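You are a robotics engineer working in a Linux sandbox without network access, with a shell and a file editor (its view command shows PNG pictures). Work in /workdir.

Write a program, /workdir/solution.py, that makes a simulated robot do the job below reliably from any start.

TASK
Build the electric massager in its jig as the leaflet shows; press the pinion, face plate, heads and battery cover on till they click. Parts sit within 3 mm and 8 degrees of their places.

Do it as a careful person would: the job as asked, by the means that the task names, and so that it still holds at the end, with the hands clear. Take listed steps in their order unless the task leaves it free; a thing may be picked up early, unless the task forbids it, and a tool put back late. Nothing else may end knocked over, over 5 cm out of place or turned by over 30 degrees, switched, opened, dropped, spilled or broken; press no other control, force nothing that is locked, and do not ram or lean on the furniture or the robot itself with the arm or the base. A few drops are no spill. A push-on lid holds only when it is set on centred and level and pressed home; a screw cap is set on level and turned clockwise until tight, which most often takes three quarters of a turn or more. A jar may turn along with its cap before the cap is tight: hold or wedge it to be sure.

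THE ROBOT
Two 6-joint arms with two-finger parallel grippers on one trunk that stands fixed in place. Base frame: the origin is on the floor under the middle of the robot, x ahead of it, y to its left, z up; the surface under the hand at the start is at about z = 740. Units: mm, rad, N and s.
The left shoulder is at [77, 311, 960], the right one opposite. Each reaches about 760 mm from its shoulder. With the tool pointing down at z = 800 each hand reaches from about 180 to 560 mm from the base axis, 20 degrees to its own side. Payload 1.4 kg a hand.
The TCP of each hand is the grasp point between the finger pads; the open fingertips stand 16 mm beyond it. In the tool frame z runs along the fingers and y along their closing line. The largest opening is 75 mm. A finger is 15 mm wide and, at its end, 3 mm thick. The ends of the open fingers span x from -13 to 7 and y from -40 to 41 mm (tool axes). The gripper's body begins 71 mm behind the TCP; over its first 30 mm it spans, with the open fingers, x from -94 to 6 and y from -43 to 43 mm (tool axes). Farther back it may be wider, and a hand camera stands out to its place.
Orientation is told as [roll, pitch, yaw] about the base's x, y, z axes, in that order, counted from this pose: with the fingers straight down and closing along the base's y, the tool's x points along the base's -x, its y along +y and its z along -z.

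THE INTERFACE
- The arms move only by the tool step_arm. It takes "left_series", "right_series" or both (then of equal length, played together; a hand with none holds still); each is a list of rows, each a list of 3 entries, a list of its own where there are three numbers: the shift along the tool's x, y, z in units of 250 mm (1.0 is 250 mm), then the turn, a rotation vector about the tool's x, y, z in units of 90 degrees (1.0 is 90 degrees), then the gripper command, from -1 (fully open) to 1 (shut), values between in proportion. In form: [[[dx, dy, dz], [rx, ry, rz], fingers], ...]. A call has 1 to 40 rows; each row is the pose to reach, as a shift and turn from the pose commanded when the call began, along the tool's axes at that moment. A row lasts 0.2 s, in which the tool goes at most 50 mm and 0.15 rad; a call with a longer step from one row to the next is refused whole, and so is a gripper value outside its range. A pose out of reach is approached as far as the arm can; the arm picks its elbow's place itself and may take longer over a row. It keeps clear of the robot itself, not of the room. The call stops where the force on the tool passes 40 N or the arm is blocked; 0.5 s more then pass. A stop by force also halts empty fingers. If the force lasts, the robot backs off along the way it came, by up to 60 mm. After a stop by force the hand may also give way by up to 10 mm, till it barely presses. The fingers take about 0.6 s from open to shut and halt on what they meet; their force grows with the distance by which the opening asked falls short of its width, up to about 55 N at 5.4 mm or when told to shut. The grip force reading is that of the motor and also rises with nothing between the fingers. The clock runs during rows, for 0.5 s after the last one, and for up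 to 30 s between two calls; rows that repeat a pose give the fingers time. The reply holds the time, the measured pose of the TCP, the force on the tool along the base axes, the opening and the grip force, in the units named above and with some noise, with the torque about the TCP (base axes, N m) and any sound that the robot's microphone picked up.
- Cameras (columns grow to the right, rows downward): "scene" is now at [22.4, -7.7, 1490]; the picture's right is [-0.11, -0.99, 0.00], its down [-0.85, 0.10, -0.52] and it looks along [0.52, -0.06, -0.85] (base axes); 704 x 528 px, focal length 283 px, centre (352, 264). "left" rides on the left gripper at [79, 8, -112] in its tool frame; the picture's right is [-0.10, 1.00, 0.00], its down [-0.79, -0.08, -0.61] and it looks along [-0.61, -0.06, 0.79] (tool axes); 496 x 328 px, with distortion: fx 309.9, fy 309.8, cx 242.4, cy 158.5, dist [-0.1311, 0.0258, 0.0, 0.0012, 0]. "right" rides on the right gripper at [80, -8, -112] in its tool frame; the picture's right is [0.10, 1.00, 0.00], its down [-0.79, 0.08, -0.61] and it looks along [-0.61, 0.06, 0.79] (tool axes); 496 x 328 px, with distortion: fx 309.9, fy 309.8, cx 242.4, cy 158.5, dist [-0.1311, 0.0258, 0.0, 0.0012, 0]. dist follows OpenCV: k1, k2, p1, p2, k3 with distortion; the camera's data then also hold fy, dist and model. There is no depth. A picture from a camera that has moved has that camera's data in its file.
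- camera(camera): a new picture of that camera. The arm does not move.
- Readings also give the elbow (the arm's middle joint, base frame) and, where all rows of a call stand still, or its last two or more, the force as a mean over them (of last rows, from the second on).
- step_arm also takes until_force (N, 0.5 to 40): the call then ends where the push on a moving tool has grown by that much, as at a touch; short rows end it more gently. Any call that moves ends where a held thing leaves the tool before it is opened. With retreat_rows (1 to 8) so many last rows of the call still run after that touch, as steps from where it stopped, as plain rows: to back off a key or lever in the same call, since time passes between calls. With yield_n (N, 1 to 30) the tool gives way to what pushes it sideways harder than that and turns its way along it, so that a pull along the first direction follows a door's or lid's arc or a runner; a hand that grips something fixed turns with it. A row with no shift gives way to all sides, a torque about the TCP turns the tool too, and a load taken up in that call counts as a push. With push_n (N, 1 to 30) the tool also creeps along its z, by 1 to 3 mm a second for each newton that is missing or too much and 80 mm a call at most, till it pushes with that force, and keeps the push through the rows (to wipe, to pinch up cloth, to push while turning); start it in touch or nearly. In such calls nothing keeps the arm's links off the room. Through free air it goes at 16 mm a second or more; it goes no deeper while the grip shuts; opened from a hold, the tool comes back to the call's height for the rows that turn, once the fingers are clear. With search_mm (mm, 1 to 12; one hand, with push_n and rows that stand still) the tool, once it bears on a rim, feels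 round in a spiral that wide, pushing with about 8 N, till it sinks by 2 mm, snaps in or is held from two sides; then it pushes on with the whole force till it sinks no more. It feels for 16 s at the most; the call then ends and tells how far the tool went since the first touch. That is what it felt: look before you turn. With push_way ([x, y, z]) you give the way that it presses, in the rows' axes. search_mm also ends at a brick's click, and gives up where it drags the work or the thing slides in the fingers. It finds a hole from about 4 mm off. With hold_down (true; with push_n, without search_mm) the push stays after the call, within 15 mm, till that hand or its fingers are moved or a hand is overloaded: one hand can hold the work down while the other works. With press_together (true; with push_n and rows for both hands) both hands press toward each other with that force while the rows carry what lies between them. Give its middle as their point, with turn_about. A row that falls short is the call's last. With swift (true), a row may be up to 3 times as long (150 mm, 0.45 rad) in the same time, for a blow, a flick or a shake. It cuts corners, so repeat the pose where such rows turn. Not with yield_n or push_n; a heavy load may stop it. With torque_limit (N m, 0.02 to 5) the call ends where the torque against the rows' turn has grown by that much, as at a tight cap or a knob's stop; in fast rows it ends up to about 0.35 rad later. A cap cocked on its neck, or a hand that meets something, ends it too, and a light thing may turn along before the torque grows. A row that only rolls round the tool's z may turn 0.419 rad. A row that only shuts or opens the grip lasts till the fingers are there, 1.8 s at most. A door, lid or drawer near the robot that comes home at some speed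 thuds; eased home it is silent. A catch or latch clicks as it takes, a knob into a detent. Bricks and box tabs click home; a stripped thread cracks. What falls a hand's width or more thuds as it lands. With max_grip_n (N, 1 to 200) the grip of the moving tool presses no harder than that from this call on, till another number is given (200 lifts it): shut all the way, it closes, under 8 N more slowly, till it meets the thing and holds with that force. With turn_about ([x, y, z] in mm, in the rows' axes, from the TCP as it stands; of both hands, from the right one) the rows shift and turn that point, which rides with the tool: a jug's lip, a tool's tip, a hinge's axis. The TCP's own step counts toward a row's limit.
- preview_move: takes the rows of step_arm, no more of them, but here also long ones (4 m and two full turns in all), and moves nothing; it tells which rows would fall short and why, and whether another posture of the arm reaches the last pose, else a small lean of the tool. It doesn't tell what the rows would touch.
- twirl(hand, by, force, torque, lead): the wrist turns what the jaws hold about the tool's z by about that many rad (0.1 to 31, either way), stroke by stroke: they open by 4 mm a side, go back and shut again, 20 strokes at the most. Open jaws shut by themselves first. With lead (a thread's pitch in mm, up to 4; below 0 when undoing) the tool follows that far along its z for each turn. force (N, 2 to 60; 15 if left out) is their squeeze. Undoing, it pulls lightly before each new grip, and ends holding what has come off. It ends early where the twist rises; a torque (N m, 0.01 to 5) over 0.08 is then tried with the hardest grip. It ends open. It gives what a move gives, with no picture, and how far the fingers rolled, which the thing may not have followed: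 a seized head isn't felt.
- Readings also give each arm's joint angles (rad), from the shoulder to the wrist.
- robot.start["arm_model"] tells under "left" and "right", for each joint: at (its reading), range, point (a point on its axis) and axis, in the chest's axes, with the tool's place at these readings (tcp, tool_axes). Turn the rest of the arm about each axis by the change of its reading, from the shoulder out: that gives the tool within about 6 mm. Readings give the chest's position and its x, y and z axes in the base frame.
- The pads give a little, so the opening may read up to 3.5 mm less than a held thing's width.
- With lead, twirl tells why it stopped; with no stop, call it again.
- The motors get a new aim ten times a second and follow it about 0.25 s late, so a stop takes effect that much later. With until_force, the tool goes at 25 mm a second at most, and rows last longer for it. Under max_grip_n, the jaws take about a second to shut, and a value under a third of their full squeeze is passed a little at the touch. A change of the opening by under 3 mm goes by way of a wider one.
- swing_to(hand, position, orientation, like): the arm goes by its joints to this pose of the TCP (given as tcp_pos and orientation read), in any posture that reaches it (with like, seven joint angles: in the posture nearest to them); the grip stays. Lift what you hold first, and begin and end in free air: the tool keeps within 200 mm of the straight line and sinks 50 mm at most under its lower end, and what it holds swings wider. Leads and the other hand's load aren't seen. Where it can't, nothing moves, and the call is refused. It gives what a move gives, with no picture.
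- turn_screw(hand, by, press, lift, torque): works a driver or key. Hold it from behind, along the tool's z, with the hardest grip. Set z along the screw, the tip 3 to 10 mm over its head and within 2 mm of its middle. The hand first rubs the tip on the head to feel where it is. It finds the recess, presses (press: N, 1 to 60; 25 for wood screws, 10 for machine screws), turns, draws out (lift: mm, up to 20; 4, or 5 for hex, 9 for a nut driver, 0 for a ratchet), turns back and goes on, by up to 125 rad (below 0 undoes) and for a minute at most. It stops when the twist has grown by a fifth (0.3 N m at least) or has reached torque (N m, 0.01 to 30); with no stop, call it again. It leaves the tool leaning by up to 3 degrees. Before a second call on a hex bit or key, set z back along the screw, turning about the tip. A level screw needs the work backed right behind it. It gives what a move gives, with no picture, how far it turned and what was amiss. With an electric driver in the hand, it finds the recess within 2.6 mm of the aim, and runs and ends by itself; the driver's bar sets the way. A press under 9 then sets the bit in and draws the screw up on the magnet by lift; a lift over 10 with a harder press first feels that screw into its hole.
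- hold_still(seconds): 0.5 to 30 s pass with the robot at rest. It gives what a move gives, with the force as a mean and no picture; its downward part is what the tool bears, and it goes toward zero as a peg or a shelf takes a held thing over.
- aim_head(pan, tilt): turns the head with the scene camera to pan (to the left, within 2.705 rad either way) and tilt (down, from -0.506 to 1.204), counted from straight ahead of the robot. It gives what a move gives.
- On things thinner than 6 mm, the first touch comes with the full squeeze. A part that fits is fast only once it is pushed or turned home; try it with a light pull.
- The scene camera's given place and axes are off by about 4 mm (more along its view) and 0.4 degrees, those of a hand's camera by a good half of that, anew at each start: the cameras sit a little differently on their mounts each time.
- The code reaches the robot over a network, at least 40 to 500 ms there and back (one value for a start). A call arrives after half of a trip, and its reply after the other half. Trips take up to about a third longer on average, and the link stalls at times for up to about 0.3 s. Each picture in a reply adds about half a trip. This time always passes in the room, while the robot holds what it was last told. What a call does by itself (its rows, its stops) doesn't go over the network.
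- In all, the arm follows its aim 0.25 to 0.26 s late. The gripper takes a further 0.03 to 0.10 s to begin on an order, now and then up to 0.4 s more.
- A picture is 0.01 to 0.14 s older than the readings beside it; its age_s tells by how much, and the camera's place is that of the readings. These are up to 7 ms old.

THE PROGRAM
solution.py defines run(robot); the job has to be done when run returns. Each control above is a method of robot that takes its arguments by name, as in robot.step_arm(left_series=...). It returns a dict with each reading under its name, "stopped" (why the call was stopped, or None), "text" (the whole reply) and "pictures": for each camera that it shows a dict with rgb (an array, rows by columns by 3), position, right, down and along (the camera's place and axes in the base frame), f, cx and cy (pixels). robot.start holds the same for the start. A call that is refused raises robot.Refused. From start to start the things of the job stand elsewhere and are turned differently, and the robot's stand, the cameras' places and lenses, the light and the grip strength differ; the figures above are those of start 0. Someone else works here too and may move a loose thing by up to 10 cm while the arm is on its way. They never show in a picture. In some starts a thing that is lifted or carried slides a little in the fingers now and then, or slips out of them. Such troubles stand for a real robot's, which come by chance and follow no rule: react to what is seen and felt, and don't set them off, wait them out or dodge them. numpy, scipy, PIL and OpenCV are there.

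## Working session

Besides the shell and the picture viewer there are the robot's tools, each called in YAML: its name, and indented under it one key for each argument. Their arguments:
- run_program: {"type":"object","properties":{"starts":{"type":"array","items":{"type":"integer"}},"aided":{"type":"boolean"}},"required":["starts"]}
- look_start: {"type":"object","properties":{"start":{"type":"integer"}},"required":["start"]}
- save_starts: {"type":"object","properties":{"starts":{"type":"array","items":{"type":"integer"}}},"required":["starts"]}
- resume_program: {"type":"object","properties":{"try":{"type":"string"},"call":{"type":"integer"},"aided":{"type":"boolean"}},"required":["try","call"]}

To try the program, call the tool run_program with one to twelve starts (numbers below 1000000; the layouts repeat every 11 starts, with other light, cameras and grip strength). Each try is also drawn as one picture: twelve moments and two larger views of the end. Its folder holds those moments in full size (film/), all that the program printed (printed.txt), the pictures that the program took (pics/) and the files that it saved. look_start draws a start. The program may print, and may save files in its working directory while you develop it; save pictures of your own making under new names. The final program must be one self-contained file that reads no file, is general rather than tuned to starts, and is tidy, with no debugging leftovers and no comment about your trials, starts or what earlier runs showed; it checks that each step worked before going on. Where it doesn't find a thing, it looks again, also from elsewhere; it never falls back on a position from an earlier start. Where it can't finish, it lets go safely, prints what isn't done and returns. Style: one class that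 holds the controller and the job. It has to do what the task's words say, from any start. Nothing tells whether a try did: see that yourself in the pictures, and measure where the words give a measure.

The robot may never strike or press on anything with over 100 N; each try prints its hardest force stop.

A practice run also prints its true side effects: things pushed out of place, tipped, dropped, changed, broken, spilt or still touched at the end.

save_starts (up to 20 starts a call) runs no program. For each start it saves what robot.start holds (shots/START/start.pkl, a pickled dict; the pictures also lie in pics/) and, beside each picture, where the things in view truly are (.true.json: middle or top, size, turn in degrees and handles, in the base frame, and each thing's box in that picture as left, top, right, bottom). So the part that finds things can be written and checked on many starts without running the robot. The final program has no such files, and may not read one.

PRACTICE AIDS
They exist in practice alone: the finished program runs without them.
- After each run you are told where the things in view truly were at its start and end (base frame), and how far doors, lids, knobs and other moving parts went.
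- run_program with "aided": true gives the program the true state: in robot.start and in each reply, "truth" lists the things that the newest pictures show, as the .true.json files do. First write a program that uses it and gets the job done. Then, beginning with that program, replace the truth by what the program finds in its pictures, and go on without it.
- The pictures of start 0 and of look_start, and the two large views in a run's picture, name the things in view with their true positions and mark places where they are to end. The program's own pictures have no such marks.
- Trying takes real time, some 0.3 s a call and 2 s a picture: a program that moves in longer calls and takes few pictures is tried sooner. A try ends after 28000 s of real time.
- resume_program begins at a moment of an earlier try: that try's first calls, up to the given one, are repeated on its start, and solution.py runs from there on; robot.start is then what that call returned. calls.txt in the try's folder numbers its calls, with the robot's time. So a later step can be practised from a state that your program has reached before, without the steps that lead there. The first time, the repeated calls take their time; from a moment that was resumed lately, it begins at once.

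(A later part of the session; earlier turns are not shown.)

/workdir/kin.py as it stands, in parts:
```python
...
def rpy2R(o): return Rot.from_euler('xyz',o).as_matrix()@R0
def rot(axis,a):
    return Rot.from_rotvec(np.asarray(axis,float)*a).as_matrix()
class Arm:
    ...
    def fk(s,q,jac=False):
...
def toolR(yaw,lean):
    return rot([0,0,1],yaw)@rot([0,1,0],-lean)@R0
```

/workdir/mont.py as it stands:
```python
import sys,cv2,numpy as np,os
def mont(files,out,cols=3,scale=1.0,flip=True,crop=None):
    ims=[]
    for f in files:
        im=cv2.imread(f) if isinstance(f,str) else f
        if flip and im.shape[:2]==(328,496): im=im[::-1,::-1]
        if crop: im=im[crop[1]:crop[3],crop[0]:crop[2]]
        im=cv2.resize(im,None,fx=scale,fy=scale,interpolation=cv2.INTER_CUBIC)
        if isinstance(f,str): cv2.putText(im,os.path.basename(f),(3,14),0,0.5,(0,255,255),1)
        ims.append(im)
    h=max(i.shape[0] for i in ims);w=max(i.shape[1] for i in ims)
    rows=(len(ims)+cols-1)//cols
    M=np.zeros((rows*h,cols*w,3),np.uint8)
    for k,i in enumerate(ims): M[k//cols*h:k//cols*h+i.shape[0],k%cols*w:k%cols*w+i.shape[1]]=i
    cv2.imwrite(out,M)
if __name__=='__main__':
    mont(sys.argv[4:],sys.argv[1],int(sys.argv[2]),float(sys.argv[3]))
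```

View /workdir/v/m.png

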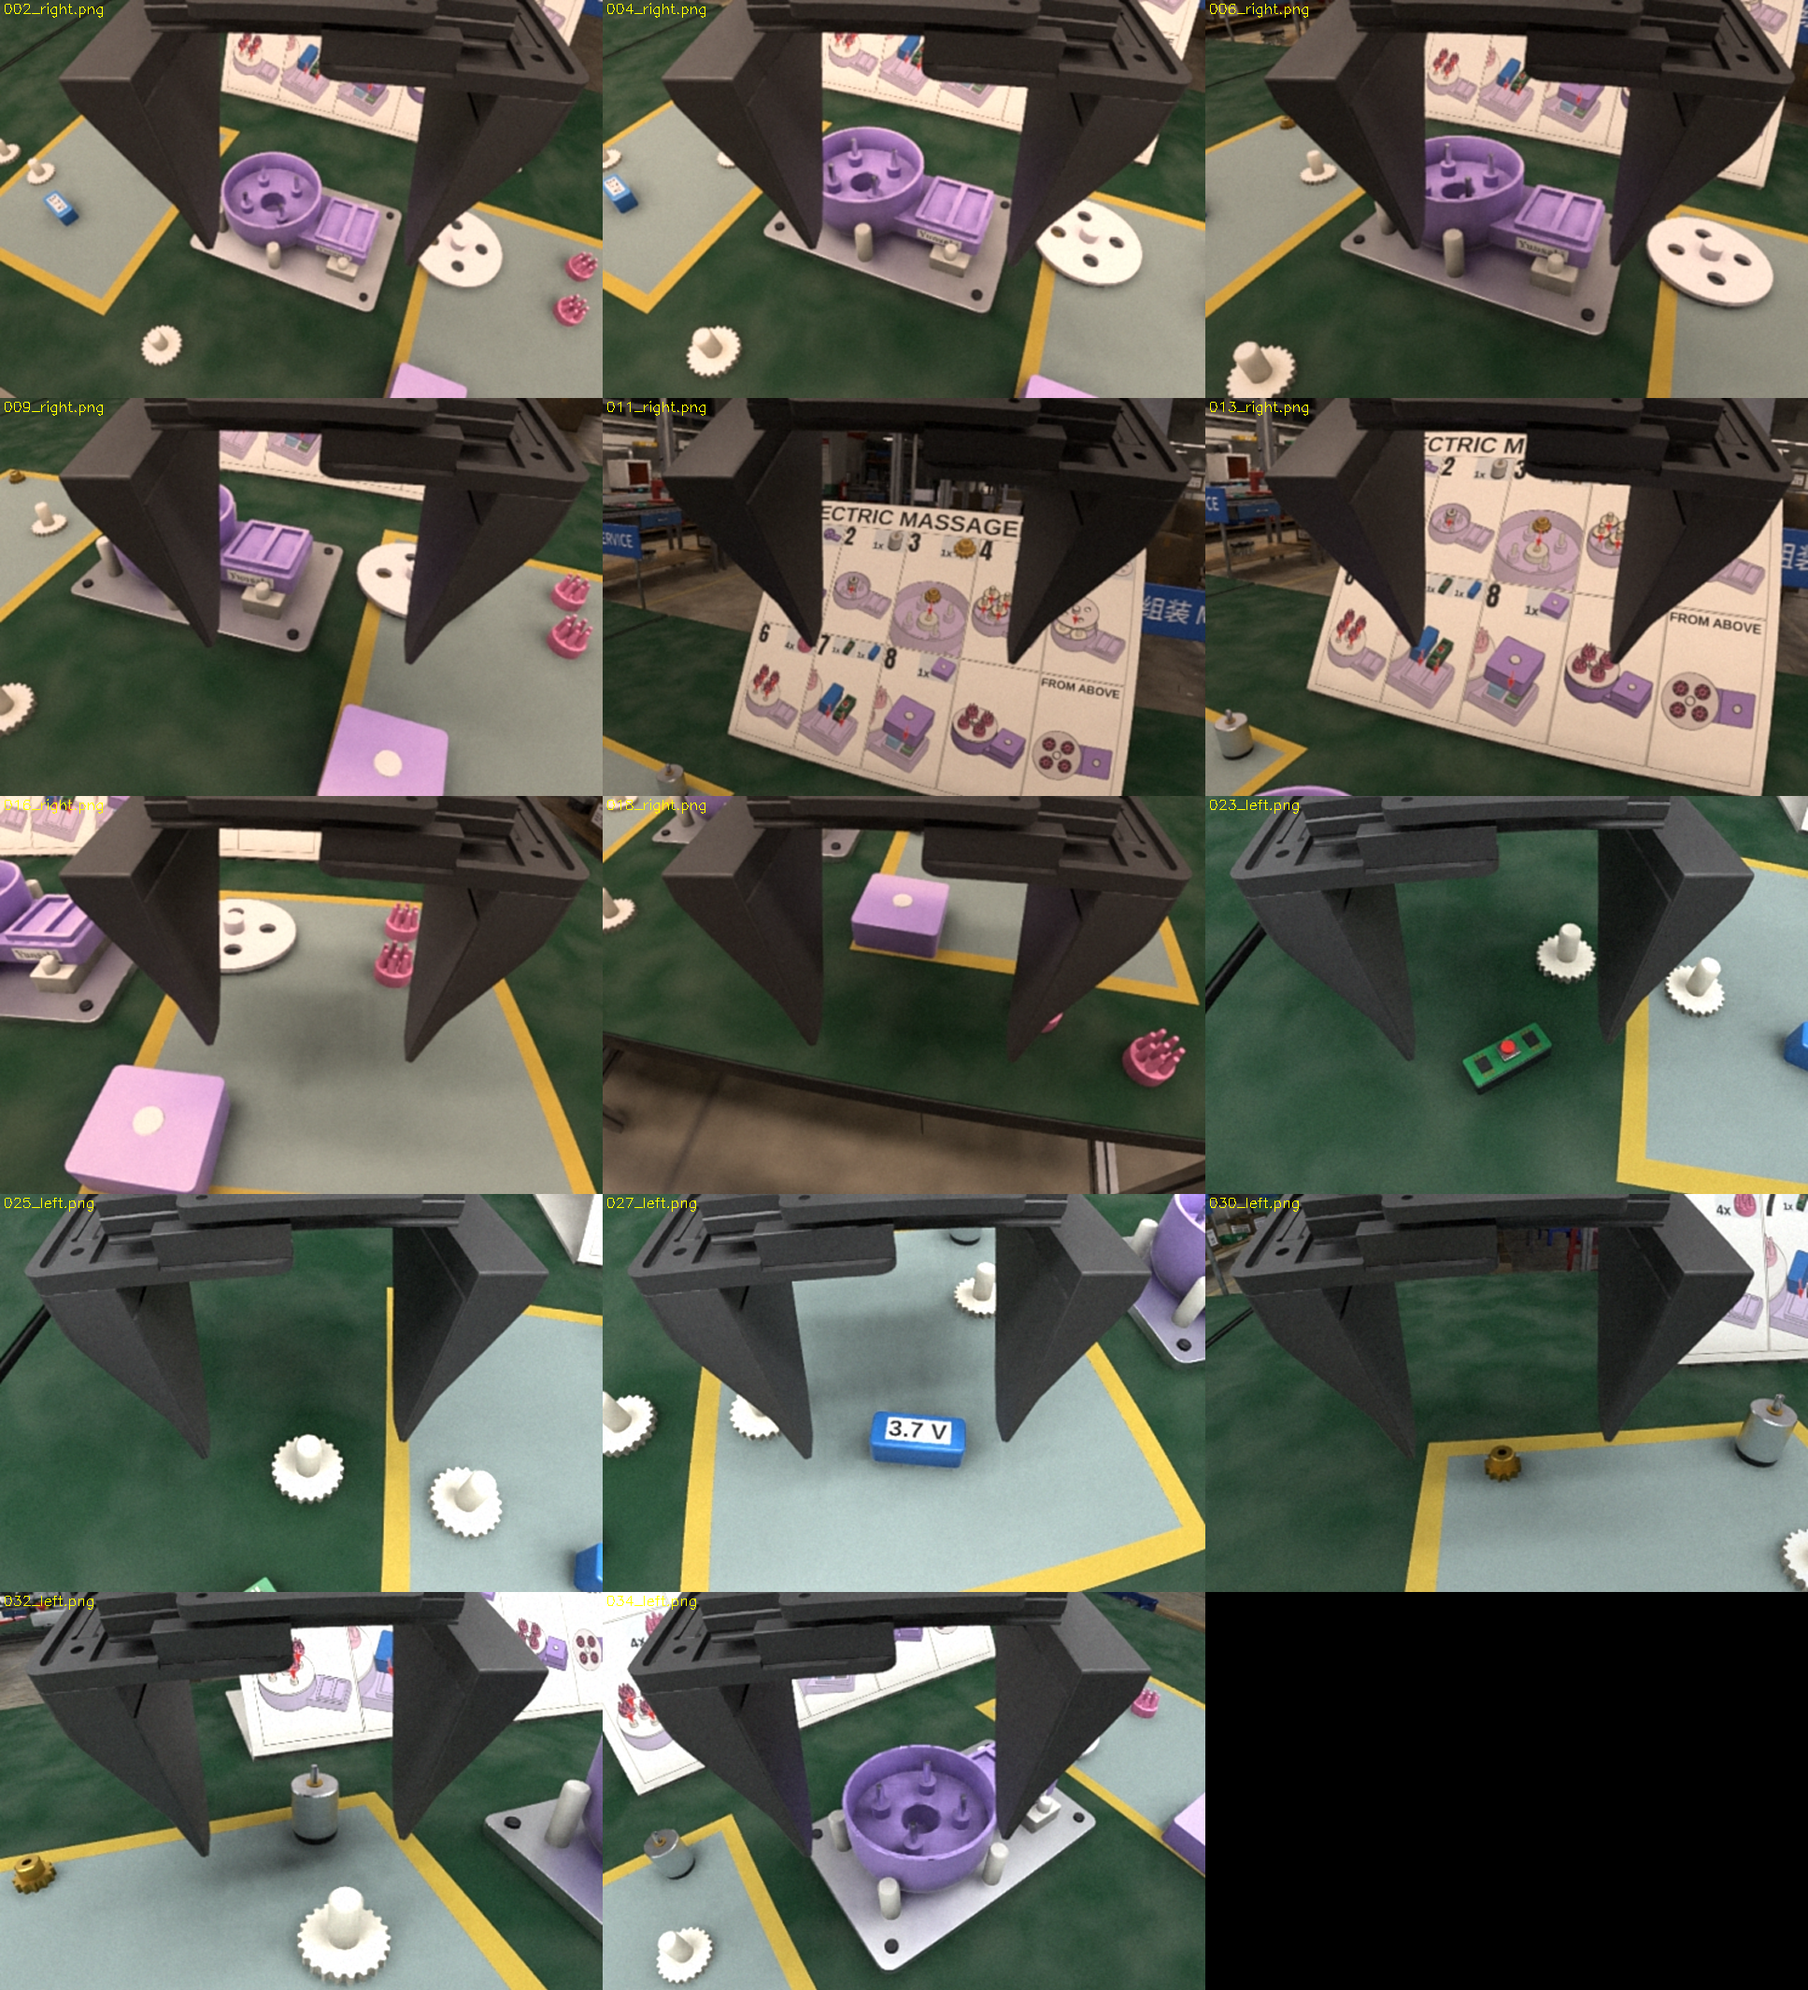

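```bash
cd /workdir; cat > dev0.py <<'EOF'
import numpy as np, time, pickle
from kin import *
BASE={'left':np.array([60,300.]),'right':np.array([60,-300.])}
IDX=[0,1,3,4,5,6]
class C:
    def __init__(s,robot):
        s.r=robot; s.last=robot.start; s.log=[]
        s.arm={h:Arm(s.last['arm_model'][h]) for h in BASE}
        s.qc={h:s.arm[h].at.copy() for h in BASE}
        s.g={'left':-1,'right':-1}
        s.log.append(('start',robot.start))
    def pose(s,h): return np.array(s.last[h+'_tcp_pos']),rpy2R(s.last[h+'_orientation'])
    def q(s,h): return np.array(s.last[h+'_joint angles'])[IDX]
    def rows(s,h,qs):
        a=s.arm[h];p0,R0_=a.fk(s.qc[h]);rows=[]
        for q in qs:
            p,R=a.fk(q)
            rows.append([list(R0_.T@(p-p0)/250),list(Rot.from_matrix(R0_.T@R).as_rotvec()/(np.pi/2)),s.g[h]])
        return rows
    def play(s,h,qs,tag='',**kw):
        s.last=s.r.step_arm(**{h+'_series':s.rows(h,qs)},**kw)
        s.qc[h]=np.array(qs[-1])
        s.log.append(('move',h,tag,s.qc[h].copy(),s.last))
        if s.last['stopped'] or 'out of reach' in s.last['text']: print('!!',s.last['text'])
    def goq(s,h,q,tag='',step=35,hold=0,**kw):
        a=s.arm[h];q0=s.qc[h]
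        P=[a.fk(q0+(q-q0)*t) for t in np.linspace(0,1,11)]
        L=max(np.linalg.norm(P[i+1][0]-P[i][0]) for i in range(10))*10
        A=max(Rot.from_matrix(P[i+1][1]@P[i][1].T).magnitude() for i in range(10))*10
        n=int(max(1,np.ceil(L/step),np.ceil(A/0.13)))
        s.play(h,[q0+(q-q0)*(i+1)/n for i in range(n)]+[q]*hold,tag,**kw)
    def ik(s,h,p,R):
        a=s.arm[h]
        q,e=a.ik(np.array(p,float),R,s.qc[h])
        if e>0.1: q,e=a.ik(np.array(p,float),R,[0,0.8,1,1,1.57,0])
        ok=e<0.1 and q[2]>0.4 and np.all(q>a.rng[:,0]+0.04) and np.all(q<a.rng[:,1]-0.04)
        return q,ok
    def pic(s,cam,tag=''):
        r=s.r.camera(camera=cam); s.log.append(('pic',cam,tag,r['pictures'][cam],s.last,r.get('truth')))
        return r['pictures'][cam]
    def look(s,h,target,dist,lean,yaw=None,dyaw=0,roll=0,d=(-0.45,0,0.893),minz=835):
        target=np.array(target,float)
        if yaw is None:
            v=target[:2]-BASE[h]; yaw=np.arctan2(v[1],v[0])+dyaw
        R=rot([0,0,1],yaw)@rot([1,0,0],roll)@toolR(0,np.radians(lean))
        p=target-R@(np.array([79.5,0,-112])+np.array(d)*dist)
        q,ok=s.ik(h,p,R)
        if not ok or p[2]<minz: print('skip',target,dist,lean,dyaw,p,q); return
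        s.goq(h,q,hold=1)
        return s.pic(h)
    def save(s): pickle.dump(s.log,open('log.pkl','wb'))
EOF
cat > solution.py <<'EOF'
import sys; sys.path.insert(0,'/workdir')
from dev0 import *
def run(robot):
    c=C(robot); h='right'
    cup=np.array([440,-286,790])
    q,ok=c.ik(h,[330,-286,880],toolR(0,0.1)); c.goq(h,q)
    for dy in [0,0.6,1.2,1.7,0.9,0.3,-0.3,-0.9,-1.7,-1.2,-0.6]:
        for lean,dist in [(-10,215),(15,260)]:
            c.look(h,cup+[0,-20,0],dist,lean,dyaw=dy)
    for dy in [0,1.5,0,-1.5,0]:
        c.look(h,cup,175,-15,dyaw=dy,minz=825)
        c.look(h,cup+[0,-75,-15],190,-15,dyaw=dy,minz=825)
    # friction staircases
    q0,ok=c.ik(h,[400,-286,880],toolR(0,0.3)); c.goq(h,q0)
    for j in range(6):
        for v in [0.04,0.03,0.02,0.01,0.0,-0.01,-0.02,-0.021,-0.023,-0.04,-0.02,-0.01,0,0.01,0.02,0.0]:
            q=q0.copy();q[j]+=v
            c.goq(h,q,tag=('stair',j,v))
            if v in (0.04,-0.04,0.0): c.pic(h,('stair',j,v))
    c.save()
EOF
```

```text
(no output)
```

run_program:
  starts: [4]

```text
start 4: the program ran to its end; ended at 178 s after 192 calls; force stops 0; side effects: none; picture: runs/004_start4/film.png
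truly, at the start (base frame, mm): small motor middle [661.0, 34.0, 760.0], turned 110.0 degrees; nylon gear middle [526.0, -151.0, 753.0], turned 8.0 degrees; nylon gear middle [539.0, 29.0, 753.0], turned 129.0 degrees; nylon gear middle [301.0, -253.0, 753.0], turned 154.0 degrees; nylon gear middle [451.0, 124.0, 753.0], turned -122.0 degrees; battery pack middle [353.0, -26.0, 749.0], turned -113.0 degrees; switch module middle [678.0, -50.0, 749.0], turned -155.0 degrees; brass pinion middle [354.0, -242.0, 746.0], turned -124.0 degrees; face plate middle [520.0, -546.0, 749.0], turned 175.0 degrees; massage head middle [440.0, -162.0, 752.0], turned -147.0 degrees; massage head middle [383.0, -194.0, 752.0], turned -61.0 degrees; massage head middle [584.0, -346.0, 752.0], turned -75.0 degrees; massage head middle [360.0, -631.0, 752.0], turned -20.0 degrees; battery cover middle [546.0, -659.0, 751.0], turned 122.0 degrees; massager housing middle [440.0, -314.0, 775.0], turned -90.0 degrees
truly, at the end (base frame, mm): small motor middle [661.0, 34.0, 760.0], turned 110.0 degrees; nylon gear middle [526.0, -151.0, 753.0], turned 8.0 degrees; nylon gear middle [539.0, 29.0, 753.0], turned 129.0 degrees; nylon gear middle [301.0, -253.0, 753.0], turned 154.0 degrees; nylon gear middle [451.0, 124.0, 753.0], turned -122.0 degrees; battery pack middle [353.0, -26.0, 749.0], turned -113.0 degrees; switch module middle [678.0, -50.0, 749.0], turned -155.0 degrees; brass pinion middle [354.0, -242.0, 746.0], turned -124.0 degrees; face plate middle [520.0, -546.0, 749.0], turned 175.0 degrees; massage head middle [440.0, -162.0, 752.0], turned -147.0 degrees; massage head middle [383.0, -194.0, 752.0], turned -61.0 degrees; massage head middle [584.0, -346.0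, 752.0], turned -75.0 degrees; battery cover middle [546.0, -659.0, 751.0], turned 122.0 degrees; massager housing middle [440.0, -314.0, 775.0], turned -90.0 degrees; leaflet middle [733.0, -349.0, 873.0], turned -85.0 degrees
```

```bash
cd /workdir; cat runs/004_start4/printed.txt | cut -c1-200; python3 -c "
from kin import *
import pickle
np.set_printoptions(precision=1,suppress=True,linewidth=170)
log=pickle.load(open('runs/004_start4/log.pkl','rb'))
a=Arm(log[0][1]['arm_model']['right'])
for e in log:
    if e[0]=='move':
        _,h,tag,qc,r=e
        q=np.array(r['right_joint angles'])[[0,1,3,4,5,6]]
        p=np.array(r['right_tcp_pos']);R=rpy2R(r['right_orientation'])
        q2,_=a.ik(p,R,q)
        _,_,J,_=a.fk(q,True)
        J=J.copy();J[:3]/=1000
        tau=J.T@np.r_[r['right_contact_force'],r['right_moment']]
        print(tag,'dq',(q2-qc)*1000,'ikerr',np.abs(q2-q).max().round(4),'tau',np.array2string(tau,precision=2))
"
```

```text
 dq [  1.6 -12.3  -9.4  10.7   0.5  -0.5] ikerr 0.002 tau [-0.17 -0.14 -0.18  0.01  0.09 -0.03]
 dq [  0.9 -23.   23.   -6.6   3.    6. ] ikerr 0.0039 tau [ 0.14  0.58  1.32  0.99 -0.05  0.04]
 dq [ 3.6  5.3 -7.5  9.1  4.7  6.6] ikerr 0.0017 tau [-0.06 -0.28 -0.87 -0.56 -0.01  0.01]
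 dq [ -4.5 -12.2   3.7  -1.1  -8.6   4.8] ikerr 0.0017 tau [-0.24  0.54  1.23  0.88 -0.06  0.09]
 dq [ 6.1 16.  -8.   1.6 13.5  7.4] ikerr 0.0018 tau [ 0.24 -0.35 -1.09 -0.71 -0.09 -0.  ]
 dq [ -5.9 -19.7  20.5 -13.3  -9.5   5.5] ikerr 0.0011 tau [-0.21  0.7   1.32  0.79 -0.12  0.13]
 dq [-0.1 15.8 -9.9  2.   4.3  6.8] ikerr 0.0016 tau [-0.37 -0.44 -0.74 -0.39  0.22 -0.04]
 dq [ -2.6 -10.2  -1.7   6.1  -7.2   8.5] ikerr 0.0004 tau [-0.15  0.1   0.45  0.34 -0.01  0.12]
 dq [ 2.3 -6.2  1.1 -3.1  8.8  9.2] ikerr 0.0019 tau [ 0.39  0.19  0.67  0.52 -0.15  0.09]
 dq [ -3.9 -15.9   7.4   5.2  -8.9  -5. ] ikerr 0.0014 tau [-0.4   0.15  0.83  0.73  0.08  0.03]
 dq [ -0.9  11.3 -11.2   6.1   9.    3.8] ikerr 0.0019 tau [ 0.08 -0.35 -0.87 -0.51 -0.01 -0.05]
 dq [ -3.6 -10.4   1.7   1.5  -6.2  -4.7] ikerr 0.0013 tau [-0.17  0.48  1.07  0.8  -0.02  0.01]
 dq [  0.1  18.  -15.8  10.4   6.    4. ] ikerr 0.0011 tau [-0.14 -0.13 -0.88 -0.69  0.09 -0.08]
 dq [ -2.  -11.4   8.   -3.5  -4.8  -3.4] ikerr 0.0007 tau [-0.18  0.82  1.6   1.14  0.16 -0.13]
 dq [ -5.1  16.2 -15.3  10.7  -5.8 -12.4] ikerr 0.0024 tau [-0.32 -0.3  -0.69 -0.37  0.13 -0.  ]
 dq [  2.4 -10.5   5.6  -2.3   4.9  -8.4] ikerr 0.0005 tau [ 0.26  0.42  0.88  0.57  0.   -0.08]
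 dq [ -3.8  16.4 -14.4  10.6  -8.7  -8.5] ikerr 0.0008 tau [-0.13 -0.07 -0.9  -0.74  0.05  0.12]
 dq [  2.   -8.7   8.2  -4.6   6.2 -12.8] ikerr 0.0013 tau [-0.05  0.18  0.43  0.25  0.07 -0.05]
 dq [ -1.3 -12.    8.8  -3.   -7.3  -3.5] ikerr 0.0007 tau [-0.24  0.23  0.76  0.6   0.08 -0.11]
 dq [  0.6 -11.5   7.3   3.8   7.3   3.8] ikerr 0.0018 tau [ 0.64  0.19  0.81  0.66 -0.2  -0.08]
 dq [ -1.5  10.7  -6.5   8.1  -6.4 -10.8] ikerr 0.0016 tau [ 0.04 -0.07 -0.77 -0.66 -0.05  0.07]
 dq [  3.5 -22.4  22.6 -15.    5.5   2.9] ikerr 0.0018 tau [ 0.33  0.27  0.66  0.47 -0.06 -0.02]
 dq [ -3.    9.  -17.   16.3  -8.5  -3.3] ikerr 0.0006 tau [-0.22 -0.2  -0.36 -0.18  0.05  0.01]
 dq [  3.  -22.5  19.6  -5.9  10.3   2.7] ikerr 0.0021 tau [ 0.23  0.65  1.09  0.81 -0.08  0.01]
 dq [-2.4 -8.6 -3.3  3.1  6.9  0.4] ikerr 0.0005 tau [ 0.05 -0.14 -0.02  0.1  -0.    0.05]
 dq [-1.7 10.9  0.6  3.1 -6.8  9.5] ikerr 0.0008 tau [-0.17  0.19  0.13 -0.02 -0.01  0.07]
 dq [-2.6 -3.2 13.2 -7.6 -2.6 -3. ] ikerr 0.0013 tau [ 0.19  0.1  -0.21 -0.23 -0.11 -0.07]
 dq [  1.7 -15.4  12.8  -7.3   5.1  -8.2] ikerr 0.002 tau [ 0.07  0.47  1.03  0.87 -0.03 -0.  ]
 dq [ -0.2 -24.3  24.6  -9.1   4.1  -0.3] ikerr 0.0018 tau [-0.06  0.7   1.57  1.39 -0.   -0.03]
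 dq [ 5.6 15.7 -6.2  4.2  9.6 -1.8] ikerr 0.0029 tau [-0.02 -0.23 -0.74 -0.52 -0.05  0.08]
 dq [ 1.9  2.2 -4.3  1.7  7.  -6.9] ikerr 0.0027 tau [-0.06  0.53  0.83  0.45  0.17 -0.1 ]
 dq [ -5.5 -13.7   9.1  -4.3  -8.3   5.1] ikerr 0.0016 tau [-0.12  0.51  1.09  0.93  0.08 -0.03]
 dq [  0.7 -11.4   7.7  -3.1  -4.1   0.5] ikerr 0.0031 tau [ 0.03  0.67  1.15  0.89 -0.04 -0.02]
 dq [ -8.   23.3 -24.6  11.1  -5.1  -5.7] ikerr 0.0016 tau [ 0.19 -0.29 -1.47 -1.03 -0.09 -0.01]
('stair', 0, 0.04) dq [ -8.5  13.1 -10.8   7.5  -4.   -5.1] ikerr 0.0019 tau [ 0.07 -0.21 -0.8  -0.55 -0.01  0.02]
('stair', 0, 0.03) dq [-3.3 12.2 -8.8  6.5 -1.6 -4. ] ikerr 0.0016 tau [-0.28 -0.14 -0.87 -0.7   0.13 -0.09]
('stair', 0, 0.02) dq [  0.3  13.4 -10.    7.5  -3.1  -5.3] ikerr 0.0008 tau [ 0.01 -0.17 -0.87 -0.61  0.01  0.03]
('stair', 0, 0.01) dq [ 0.5 11.9 -8.   6.  -2.  -5.1] ikerr 0.0007 tau [ 0.31  0.02 -0.49 -0.42 -0.13  0.04]
('stair', 0, 0.0) dq [ 0.9 11.6 -8.   6.4 -1.3 -2.9] ikerr 0.001 tau [ 0.   -0.16 -0.7  -0.47  0.03 -0.  ]
('stair', 0, -0.01) dq [ 0.7 10.9 -7.9  7.1  0.1 -5. ] ikerr 0.0017 tau [ 0.06  0.19 -0.06 -0.17 -0.03 -0.02]
('stair', 0, -0.02) dq [ 1.2  9.9 -9.2  8.2 -1.7 -4.5] ikerr 0.0015 tau [ 0.29 -0.33 -1.28 -0.88 -0.12 -0.01]
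('stair', 0, -0.021) dq [ 1.9 10.  -8.9  7.8 -1.8 -4.8] ikerr 0.0011 tau [ 0.17  0.27  0.05 -0.12 -0.08  0.05]
('stair', 0, -0.023) dq [ 0.4 10.1 -8.6  7.4 -2.  -5.3] ikerr 0.0007 tau [ 0.17 -0.27 -0.62 -0.33 -0.1   0.05]
('stair', 0, -0.04) dq [ 3.1  9.2 -6.6  6.4  0.5 -3.6] ikerr 0.0012 tau [ 0.05 -0.41 -0.77 -0.43 -0.04 -0.01]
('stair', 0, -0.02) dq [-6.6  9.6 -5.5  6.   1.4 -0.4] ikerr 0.0018 tau [-0.16 -0.18 -0.3  -0.13  0.09 -0.03]
('stair', 0, -0.01) dq [-5.9  7.6 -4.5  5.   1.4 -0.8] ikerr 0.0028 tau [-0.35  0.14  0.01 -0.07  0.2  -0.01]
('stair', 0, 0) dq [-4.3  8.5 -5.7  6.2 -0.7 -1.1] ikerr 0.0009 tau [-0.24 -0.1  -0.97 -0.8   0.13  0.  ]
('stair', 0, 0.01) dq [-4.6  9.  -6.4  6.3 -0.2  0.5] ikerr 0.0016 tau [ 0.08 -0.05 -0.56 -0.45 -0.02  0.04]
('stair', 0, 0.02) dq [-2.8  9.8 -7.3  6.6 -0.   1.2] ikerr 0.0009 tau [-0.24  0.22  0.08 -0.1   0.15 -0.05]
('stair', 0, 0.0) dq [ 3.5  7.8 -3.5  3.7  1.5 -0.4] ikerr 0.0018 tau [ 0.33 -0.07 -0.37 -0.26 -0.13  0.07]
('stair', 1, 0.04) dq [ 2.1 -8.1 -1.9  5.1  0.1 -1.4] ikerr 0.0017 tau [-0.06  0.4   1.56  1.1   0.    0.01]
('stair', 1, 0.03) dq [ 1.4  1.4 -2.6  6.2  0.9 -2.1] ikerr 0.0018 tau [ 0.42  0.2   0.63  0.41 -0.18  0.05]
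('stair', 1, 0.02) dq [ 1.6 10.9 -2.6  4.9  2.6  0. ] ikerr 0.001 tau [ 0.22  0.32  0.27  0.03 -0.05  0.06]
('stair', 1, 0.01) dq [ 1.4 16.4 -0.8  3.6  2.7 -0.2] ikerr 0.0025 tau [ 0.39  0.38  0.23 -0.07 -0.18  0.03]
('stair', 1, 0.0) dq [ 0.6  8.9 -1.   4.1  1.1 -1.2] ikerr 0.0023 tau [-0.25 -0.11 -0.47 -0.36  0.11 -0.04]
('stair', 1, -0.01) dq [ 3.3 16.4 -2.2  4.9  1.4 -0.6] ikerr 0.0011 tau [ 0.18  0.4   0.48  0.14 -0.1   0.03]
('stair', 1, -0.02) dq [ 0.3 11.  -1.   0.9 -0.1 -1.7] ikerr 0.0028 tau [-0.04 -0.23 -0.82 -0.58  0.02  0.01]
('stair', 1, -0.021) dq [ 0.3 12.  -1.   0.9 -0.1 -1.7] ikerr 0.0028 tau [-0.06  0.14 -0.24 -0.28  0.02  0.01]
('stair', 1, -0.023) dq [ 1.2 13.9 -1.3  1.3  0.1 -0.8] ikerr 0.0024 tau [-0.07  0.07 -0.21 -0.24  0.    0.02]
('stair', 1, -0.04) dq [ 1.4 15.6 -2.9  3.3  1.1  0.1] ikerr 0.0008 tau [ 0.26 -0.2  -0.34 -0.16 -0.14  0.05]
('stair', 1, -0.02) dq [ 3.2 -4.4 -2.2  0.6  1.1 -0.2] ikerr 0.0009 tau [ 0.29 -0.44 -1.18 -0.72 -0.13  0.01]
('stair', 1, -0.01) dq [  2.  -11.6  -1.1  -1.2   1.3   0.6] ikerr 0.0009 tau [ 0.11 -0.25 -0.29 -0.07 -0.05  0.  ]
('stair', 1, 0) dq [  1.6 -12.9   0.1  -0.3   0.4  -0.5] ikerr 0.002 tau [ 0.06  0.03  0.02  0.   -0.01  0.01]
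('stair', 1, 0.01) dq [  1.8 -12.9  -1.4   0.3   0.1  -0.3] ikerr 0.0012 tau [-0.36 -0.09  0.21  0.25  0.18 -0.02]
('stair', 1, 0.02) dq [  1.6 -11.7  -1.8   0.5  -0.4  -0.3] ikerr 0.0008 tau [-0.36 -0.62 -0.61 -0.11  0.17 -0.03]
('stair', 1, 0.0) dq [ 0.2  6.8 -2.1  2.2 -0.8 -1.7] ikerr 0.0008 tau [-0.12 -0.21 -1.03 -0.72  0.06  0.  ]
('stair', 2, 0.04) dq [  3.8   5.9 -12.9   4.   -0.3   1.2] ikerr 0.0015 tau [-0.2  -0.19 -1.08 -0.82  0.13 -0.04]
('stair', 2, 0.03) dq [ 4.8  6.7 -3.6  6.1  1.4  0.3] ikerr 0.0013 tau [ 0.15  0.05  0.12  0.09 -0.05  0.  ]
('stair', 2, 0.02) dq [ 3.2  5.9  5.3  5.8 -0.2  1.6] ikerr 0.001 tau [-0.    0.09  0.39  0.27 -0.01  0.02]
('stair', 2, 0.01) dq [4.3 8.4 7.  2.8 1.8 3.5] ikerr 0.0027 tau [ 0.06  0.61  1.2   0.64 -0.05 -0.01]
('stair', 2, 0.0) dq [3.5 5.1 4.7 2.4 2.5 3.5] ikerr 0.0018 tau [-0.03 -0.13 -0.7  -0.51 -0.02 -0.03]
('stair', 2, -0.01) dq [2.2 7.6 2.3 3.2 0.5 2.1] ikerr 0.0012 tau [-0.05  0.31  0.63  0.33  0.03 -0.01]
('stair', 2, -0.02) dq [1.8 6.3 6.3 2.4 0.7 1.6] ikerr 0.0013 tau [ 0.14  0.4   0.79  0.44 -0.07  0.  ]
('stair', 2, -0.021) dq [1.7 7.9 3.5 2.7 0.8 1.5] ikerr 0.0011 tau [-0.02  0.58  0.86  0.4  -0.    0.01]
('stair', 2, -0.023) dq [0.2 6.4 2.8 2.9 1.1 1.9] ikerr 0.0014 tau [ 0.06  0.17  0.19  0.05 -0.03  0.06]
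('stair', 2, -0.04) dq [-0.4  6.2 12.2  2.5 -1.   0.3] ikerr 0.0014 tau [-0.13  0.59  1.17  0.66  0.05 -0.03]
('stair', 2, -0.02) dq [ 0.   5.  -8.3  0.3  1.6  1.6] ikerr 0.0014 tau [-0.11 -0.39 -0.92 -0.55  0.05  0.03]
('stair', 2, -0.01) dq [ -0.2   6.  -10.4   2.4  -1.    1.5] ikerr 0.0011 tau [ 0.13 -0.05 -0.27 -0.24 -0.05  0.01]
('stair', 2, 0) dq [ 0.5  5.4 -5.9  3.5  0.6  2.4] ikerr 0.0011 tau [-0.36 -0.22 -0.58 -0.37  0.17 -0.01]
('stair', 2, 0.01) dq [-3.   4.3 -3.5  1.2 -1.2  1.1] ikerr 0.001 tau [ 0.15  0.06  0.29  0.2  -0.09  0.08]
('stair', 2, 0.02) dq [-3.4  4.4 -9.6  0.3 -0.1  1.7] ikerr 0.0015 tau [-0.04 -0.25 -0.75 -0.48  0.04  0.  ]
('stair', 2, 0.0) dq [-2.2  3.5  6.8  4.7 -0.4  0.9] ikerr 0.0014 tau [-0.26  0.45  0.3  -0.03  0.15 -0.02]
('stair', 3, 0.04) dq [ 1.7  3.5  6.4 -2.8  0.5  2.2] ikerr 0.0008 tau [-0.07 -0.02 -0.5  -0.4   0.08 -0.04]
('stair', 3, 0.03) dq [1.4 4.1 6.5 1.5 0.7 1.8] ikerr 0.0012 tau [ 0.03 -0.07 -0.56 -0.4  -0.   -0.02]
('stair', 3, 0.02) dq [ 0.4  5.7  2.9 11.5  0.5  0.8] ikerr 0.0009 tau [ 0.21  0.44  0.68  0.34 -0.08 -0.01]
('stair', 3, 0.01) dq [-1.1  4.9  2.2  3.9 -0.6  1.1] ikerr 0.0011 tau [ 0.14  0.06 -0.22 -0.22 -0.06  0.03]
('stair', 3, 0.0) dq [1.1 4.1 2.6 7.3 1.7 1.2] ikerr 0.0014 tau [-0.14  0.03  0.04  0.04  0.11 -0.02]
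('stair', 3, -0.01) dq [2.2 3.7 2.5 8.9 2.4 2.2] ikerr 0.0012 tau [-0.27 -0.11 -0.59 -0.39  0.13 -0.06]
('stair', 3, -0.02) dq [-0.3  4.7  1.6 11.7  0.6  1.6] ikerr 0.0012 tau [ 0.26 -0.07 -0.55 -0.39 -0.15  0.03]
('stair', 3, -0.021) dq [-0.   4.9  1.8 12.3  0.7  1.8] ikerr 0.0014 tau [-0.03  0.16  0.11  0.03  0.01  0.03]
('stair', 3, -0.023) dq [-0.7  5.3  0.3 13.4  0.6  1.2] ikerr 0.0012 tau [-0.02  0.07  0.25  0.18  0.06 -0.02]
('stair', 3, -0.04) dq [-1.6  5.   0.1 14.   1.6  2. ] ikerr 0.0022 tau [ 0.19  0.15  0.2   0.11 -0.09  0.04]
('stair', 3, -0.02) dq [ 0.7  4.1  1.1 -3.2  1.6  2.4] ikerr 0.0014 tau [-0.09 -0.03 -0.3  -0.25  0.06 -0.01]
('stair', 3, -0.01) dq [ 1.1  3.7  1.7 -4.4  0.7  0.9] ikerr 0.002 tau [ 0.06  0.18  0.07 -0.04 -0.01 -0.03]
('stair', 3, 0) dq [ 1.4  4.   1.2 -7.2  0.5  1.3] ikerr 0.0015 tau [ 0.07  0.08 -0.58 -0.54 -0.05 -0.02]
('stair', 3, 0.01) dq [ 0.4  3.9  2.3 -4.2 -0.4  0.5] ikerr 0.0025 tau [ 0.08  0.   -0.12 -0.12 -0.02  0.03]
('stair', 3, 0.02) dq [-2.5  3.2  1.5 -5.7 -0.4  1.6] ikerr 0.0019 tau [ 0.14  0.06  0.18  0.11 -0.05  0.04]
('stair', 3, 0.0) dq [-1.4  4.7 -0.2  9.6  1.6  0.8] ikerr 0.0018 tau [-0.02  0.05 -0.12 -0.11  0.03  0.  ]
('stair', 4, 0.04) dq [ -3.2   2.8   1.7   8.7 -10.6  -0. ] ikerr 0.002 tau [ 0.03  0.21  0.42  0.24 -0.03  0.02]
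('stair', 4, 0.03) dq [-1.7  3.2  1.2  8.8 -0.4  0.4] ikerr 0.0015 tau [-0.18  0.29  0.35  0.12  0.1  -0.02]
('stair', 4, 0.02) dq [0.7 3.7 0.7 6.6 5.8 0.8] ikerr 0.0012 tau [ 0.15  0.19  0.59  0.39 -0.08 -0.01]
('stair', 4, 0.01) dq [-0.5  3.4  1.   6.1  3.2 -1.3] ikerr 0.0013 tau [ 0.32  0.21 -0.27 -0.35 -0.13  0.01]
('stair', 4, 0.0) dq [-1.7  4.9  0.3  6.   4.1 -1.5] ikerr 0.0012 tau [ 0.17  0.42  0.82  0.42 -0.1   0.01]
('stair', 4, -0.01) dq [-1.6  3.4  0.6  5.8  4.2 -1.4] ikerr 0.0009 tau [ 0.3   0.15  0.3   0.14 -0.12  0.01]
('stair', 4, -0.02) dq [-2.   4.3 -0.1  6.3  6.  -1.8] ikerr 0.0015 tau [ 0.03  0.51  0.48  0.11 -0.    0.01]
('stair', 4, -0.021) dq [-2.   4.1 -0.4  6.7  7.  -1.8] ikerr 0.0015 tau [-0.14  0.08  0.15  0.07  0.09 -0.01]
('stair', 4, -0.023) dq [-0.8  4.6 -0.9  6.8  9.3 -0.6] ikerr 0.0017 tau [-0.02  0.49  0.67  0.27  0.02 -0.04]
('stair', 4, -0.04) dq [-0.9  3.4 -0.7  5.1  8.8 -2.7] ikerr 0.0014 tau [-0.01 -0.08 -0.2  -0.11  0.02  0.03]
('stair', 4, -0.02) dq [ 0.2  2.8  1.3  3.9 -6.8 -1.6] ikerr 0.0016 tau [ 0.12  0.1  -0.36 -0.36 -0.08  0.02]
('stair', 4, -0.01) dq [-3.1  3.3  0.5  4.6 -6.7 -1. ] ikerr 0.0013 tau [ 0.19  0.44  0.98  0.55 -0.07 -0.01]
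('stair', 4, 0) dq [ 0.2  3.9 -1.1  5.1 -2.3  0.3] ikerr 0.001 tau [-0.25 -0.   -0.07 -0.04  0.13 -0.06]
('stair', 4, 0.01) dq [-1.2  3.   0.5  4.7 -7.7 -1. ] ikerr 0.0014 tau [-0.15  0.14  0.16  0.03  0.05 -0.03]
('stair', 4, 0.02) dq [-1.3  3.5  0.3  3.8 -3.8  1.8] ikerr 0.002 tau [ 0.27 -0.05  0.25  0.26 -0.16  0.05]
('stair', 4, 0.0) dq [0.4 3.3 0.1 3.8 5.4 2.4] ikerr 0.0007 tau [ 0.03 -0.07 -0.52 -0.41  0.02 -0.02]
('stair', 5, 0.04) dq [ 0.9  3.8 -0.1  3.6  7.1 -5.5] ikerr 0.0023 tau [ 0.02 -0.19 -0.26 -0.08  0.03 -0.04]
('stair', 5, 0.03) dq [ 0.8  3.6 -0.2  3.8  5.1  4.4] ikerr 0.0016 tau [ 0.24 -0.25 -0.76 -0.52 -0.15  0.02]
('stair', 5, 0.02) dq [ 0.7  3.6 -0.2  3.9  5.1 11.4] ikerr 0.0016 tau [-0.16  0.29  0.22  0.04  0.05 -0.02]
('stair', 5, 0.01) dq [ 1.2  3.7 -0.3  3.8  4.1 11.3] ikerr 0.0009 tau [-0.16  0.1   0.17  0.09  0.05  0.02]
('stair', 5, 0.0) dq [ 2.1  3.8 -0.4  4.   5.8 13.6] ikerr 0.0019 tau [-0.16  0.18  0.15  0.01  0.07  0.  ]
('stair', 5, -0.01) dq [ 0.2  3.  -0.3  4.5  4.7 13.2] ikerr 0.001 tau [-0.    0.38  0.42  0.12 -0.04  0.05]
('stair', 5, -0.02) dq [ 1.9  3.1 -0.4  4.5  5.2 15.2] ikerr 0.0009 tau [-0.07  0.35  0.18 -0.04 -0.    0.03]
('stair', 5, -0.021) dq [ 1.9  3.4 -0.8  4.6  5.2 16.2] ikerr 0.0005 tau [-0.01  0.34  0.25  0.01 -0.02  0.02]
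('stair', 5, -0.023) dq [ 1.8  3.3 -0.7  4.5  4.6  9.5] ikerr 0.0007 tau [-0.01  0.14  0.03 -0.06  0.    0.01]
('stair', 5, -0.04) dq [ 1.8  3.6 -0.6  3.8  4.1  8.3] ikerr 0.0009 tau [ 0.04  0.12  0.02 -0.04 -0.02  0.02]
('stair', 5, -0.02) dq [ 2.2  3.6 -1.   4.4  4.8 -2.7] ikerr 0.0008 tau [-0.24  0.38 -0.06 -0.28  0.1   0.03]
('stair', 5, -0.01) dq [ 0.9  4.1 -1.3  4.2  4.3 -4.4] ikerr 0.0013 tau [-0.23 -0.12 -0.12 -0.04  0.15 -0.05]
('stair', 5, 0) dq [ 2.   3.9 -1.   4.3  5.7 -6.6] ikerr 0.001 tau [-0.1   0.04  0.15  0.11  0.05 -0.05]
('stair', 5, 0.01) dq [ 1.4  4.  -2.   5.3  5.6 -3.7] ikerr 0.0011 tau [-0.1   0.11 -0.01 -0.04  0.07 -0.03]
('stair', 5, 0.02) dq [ 2.6  4.8 -3.   5.4  4.8 -3.1] ikerr 0.0019 tau [-0.17  0.    0.01  0.01  0.09 -0.02]
('stair', 5, 0.0) dq [-2.6  3.7 -1.6  4.9  0.4  9.1] ikerr 0.0013 tau [ 0.16  0.05  0.66  0.53 -0.05  0.05]
```

```bash
cd /workdir; python3 mont.py v/m.png 4 1.0 $(ls runs/004_start4/pics/*_right.png | sed -n 2,25p)
```

```text
(no output)
```

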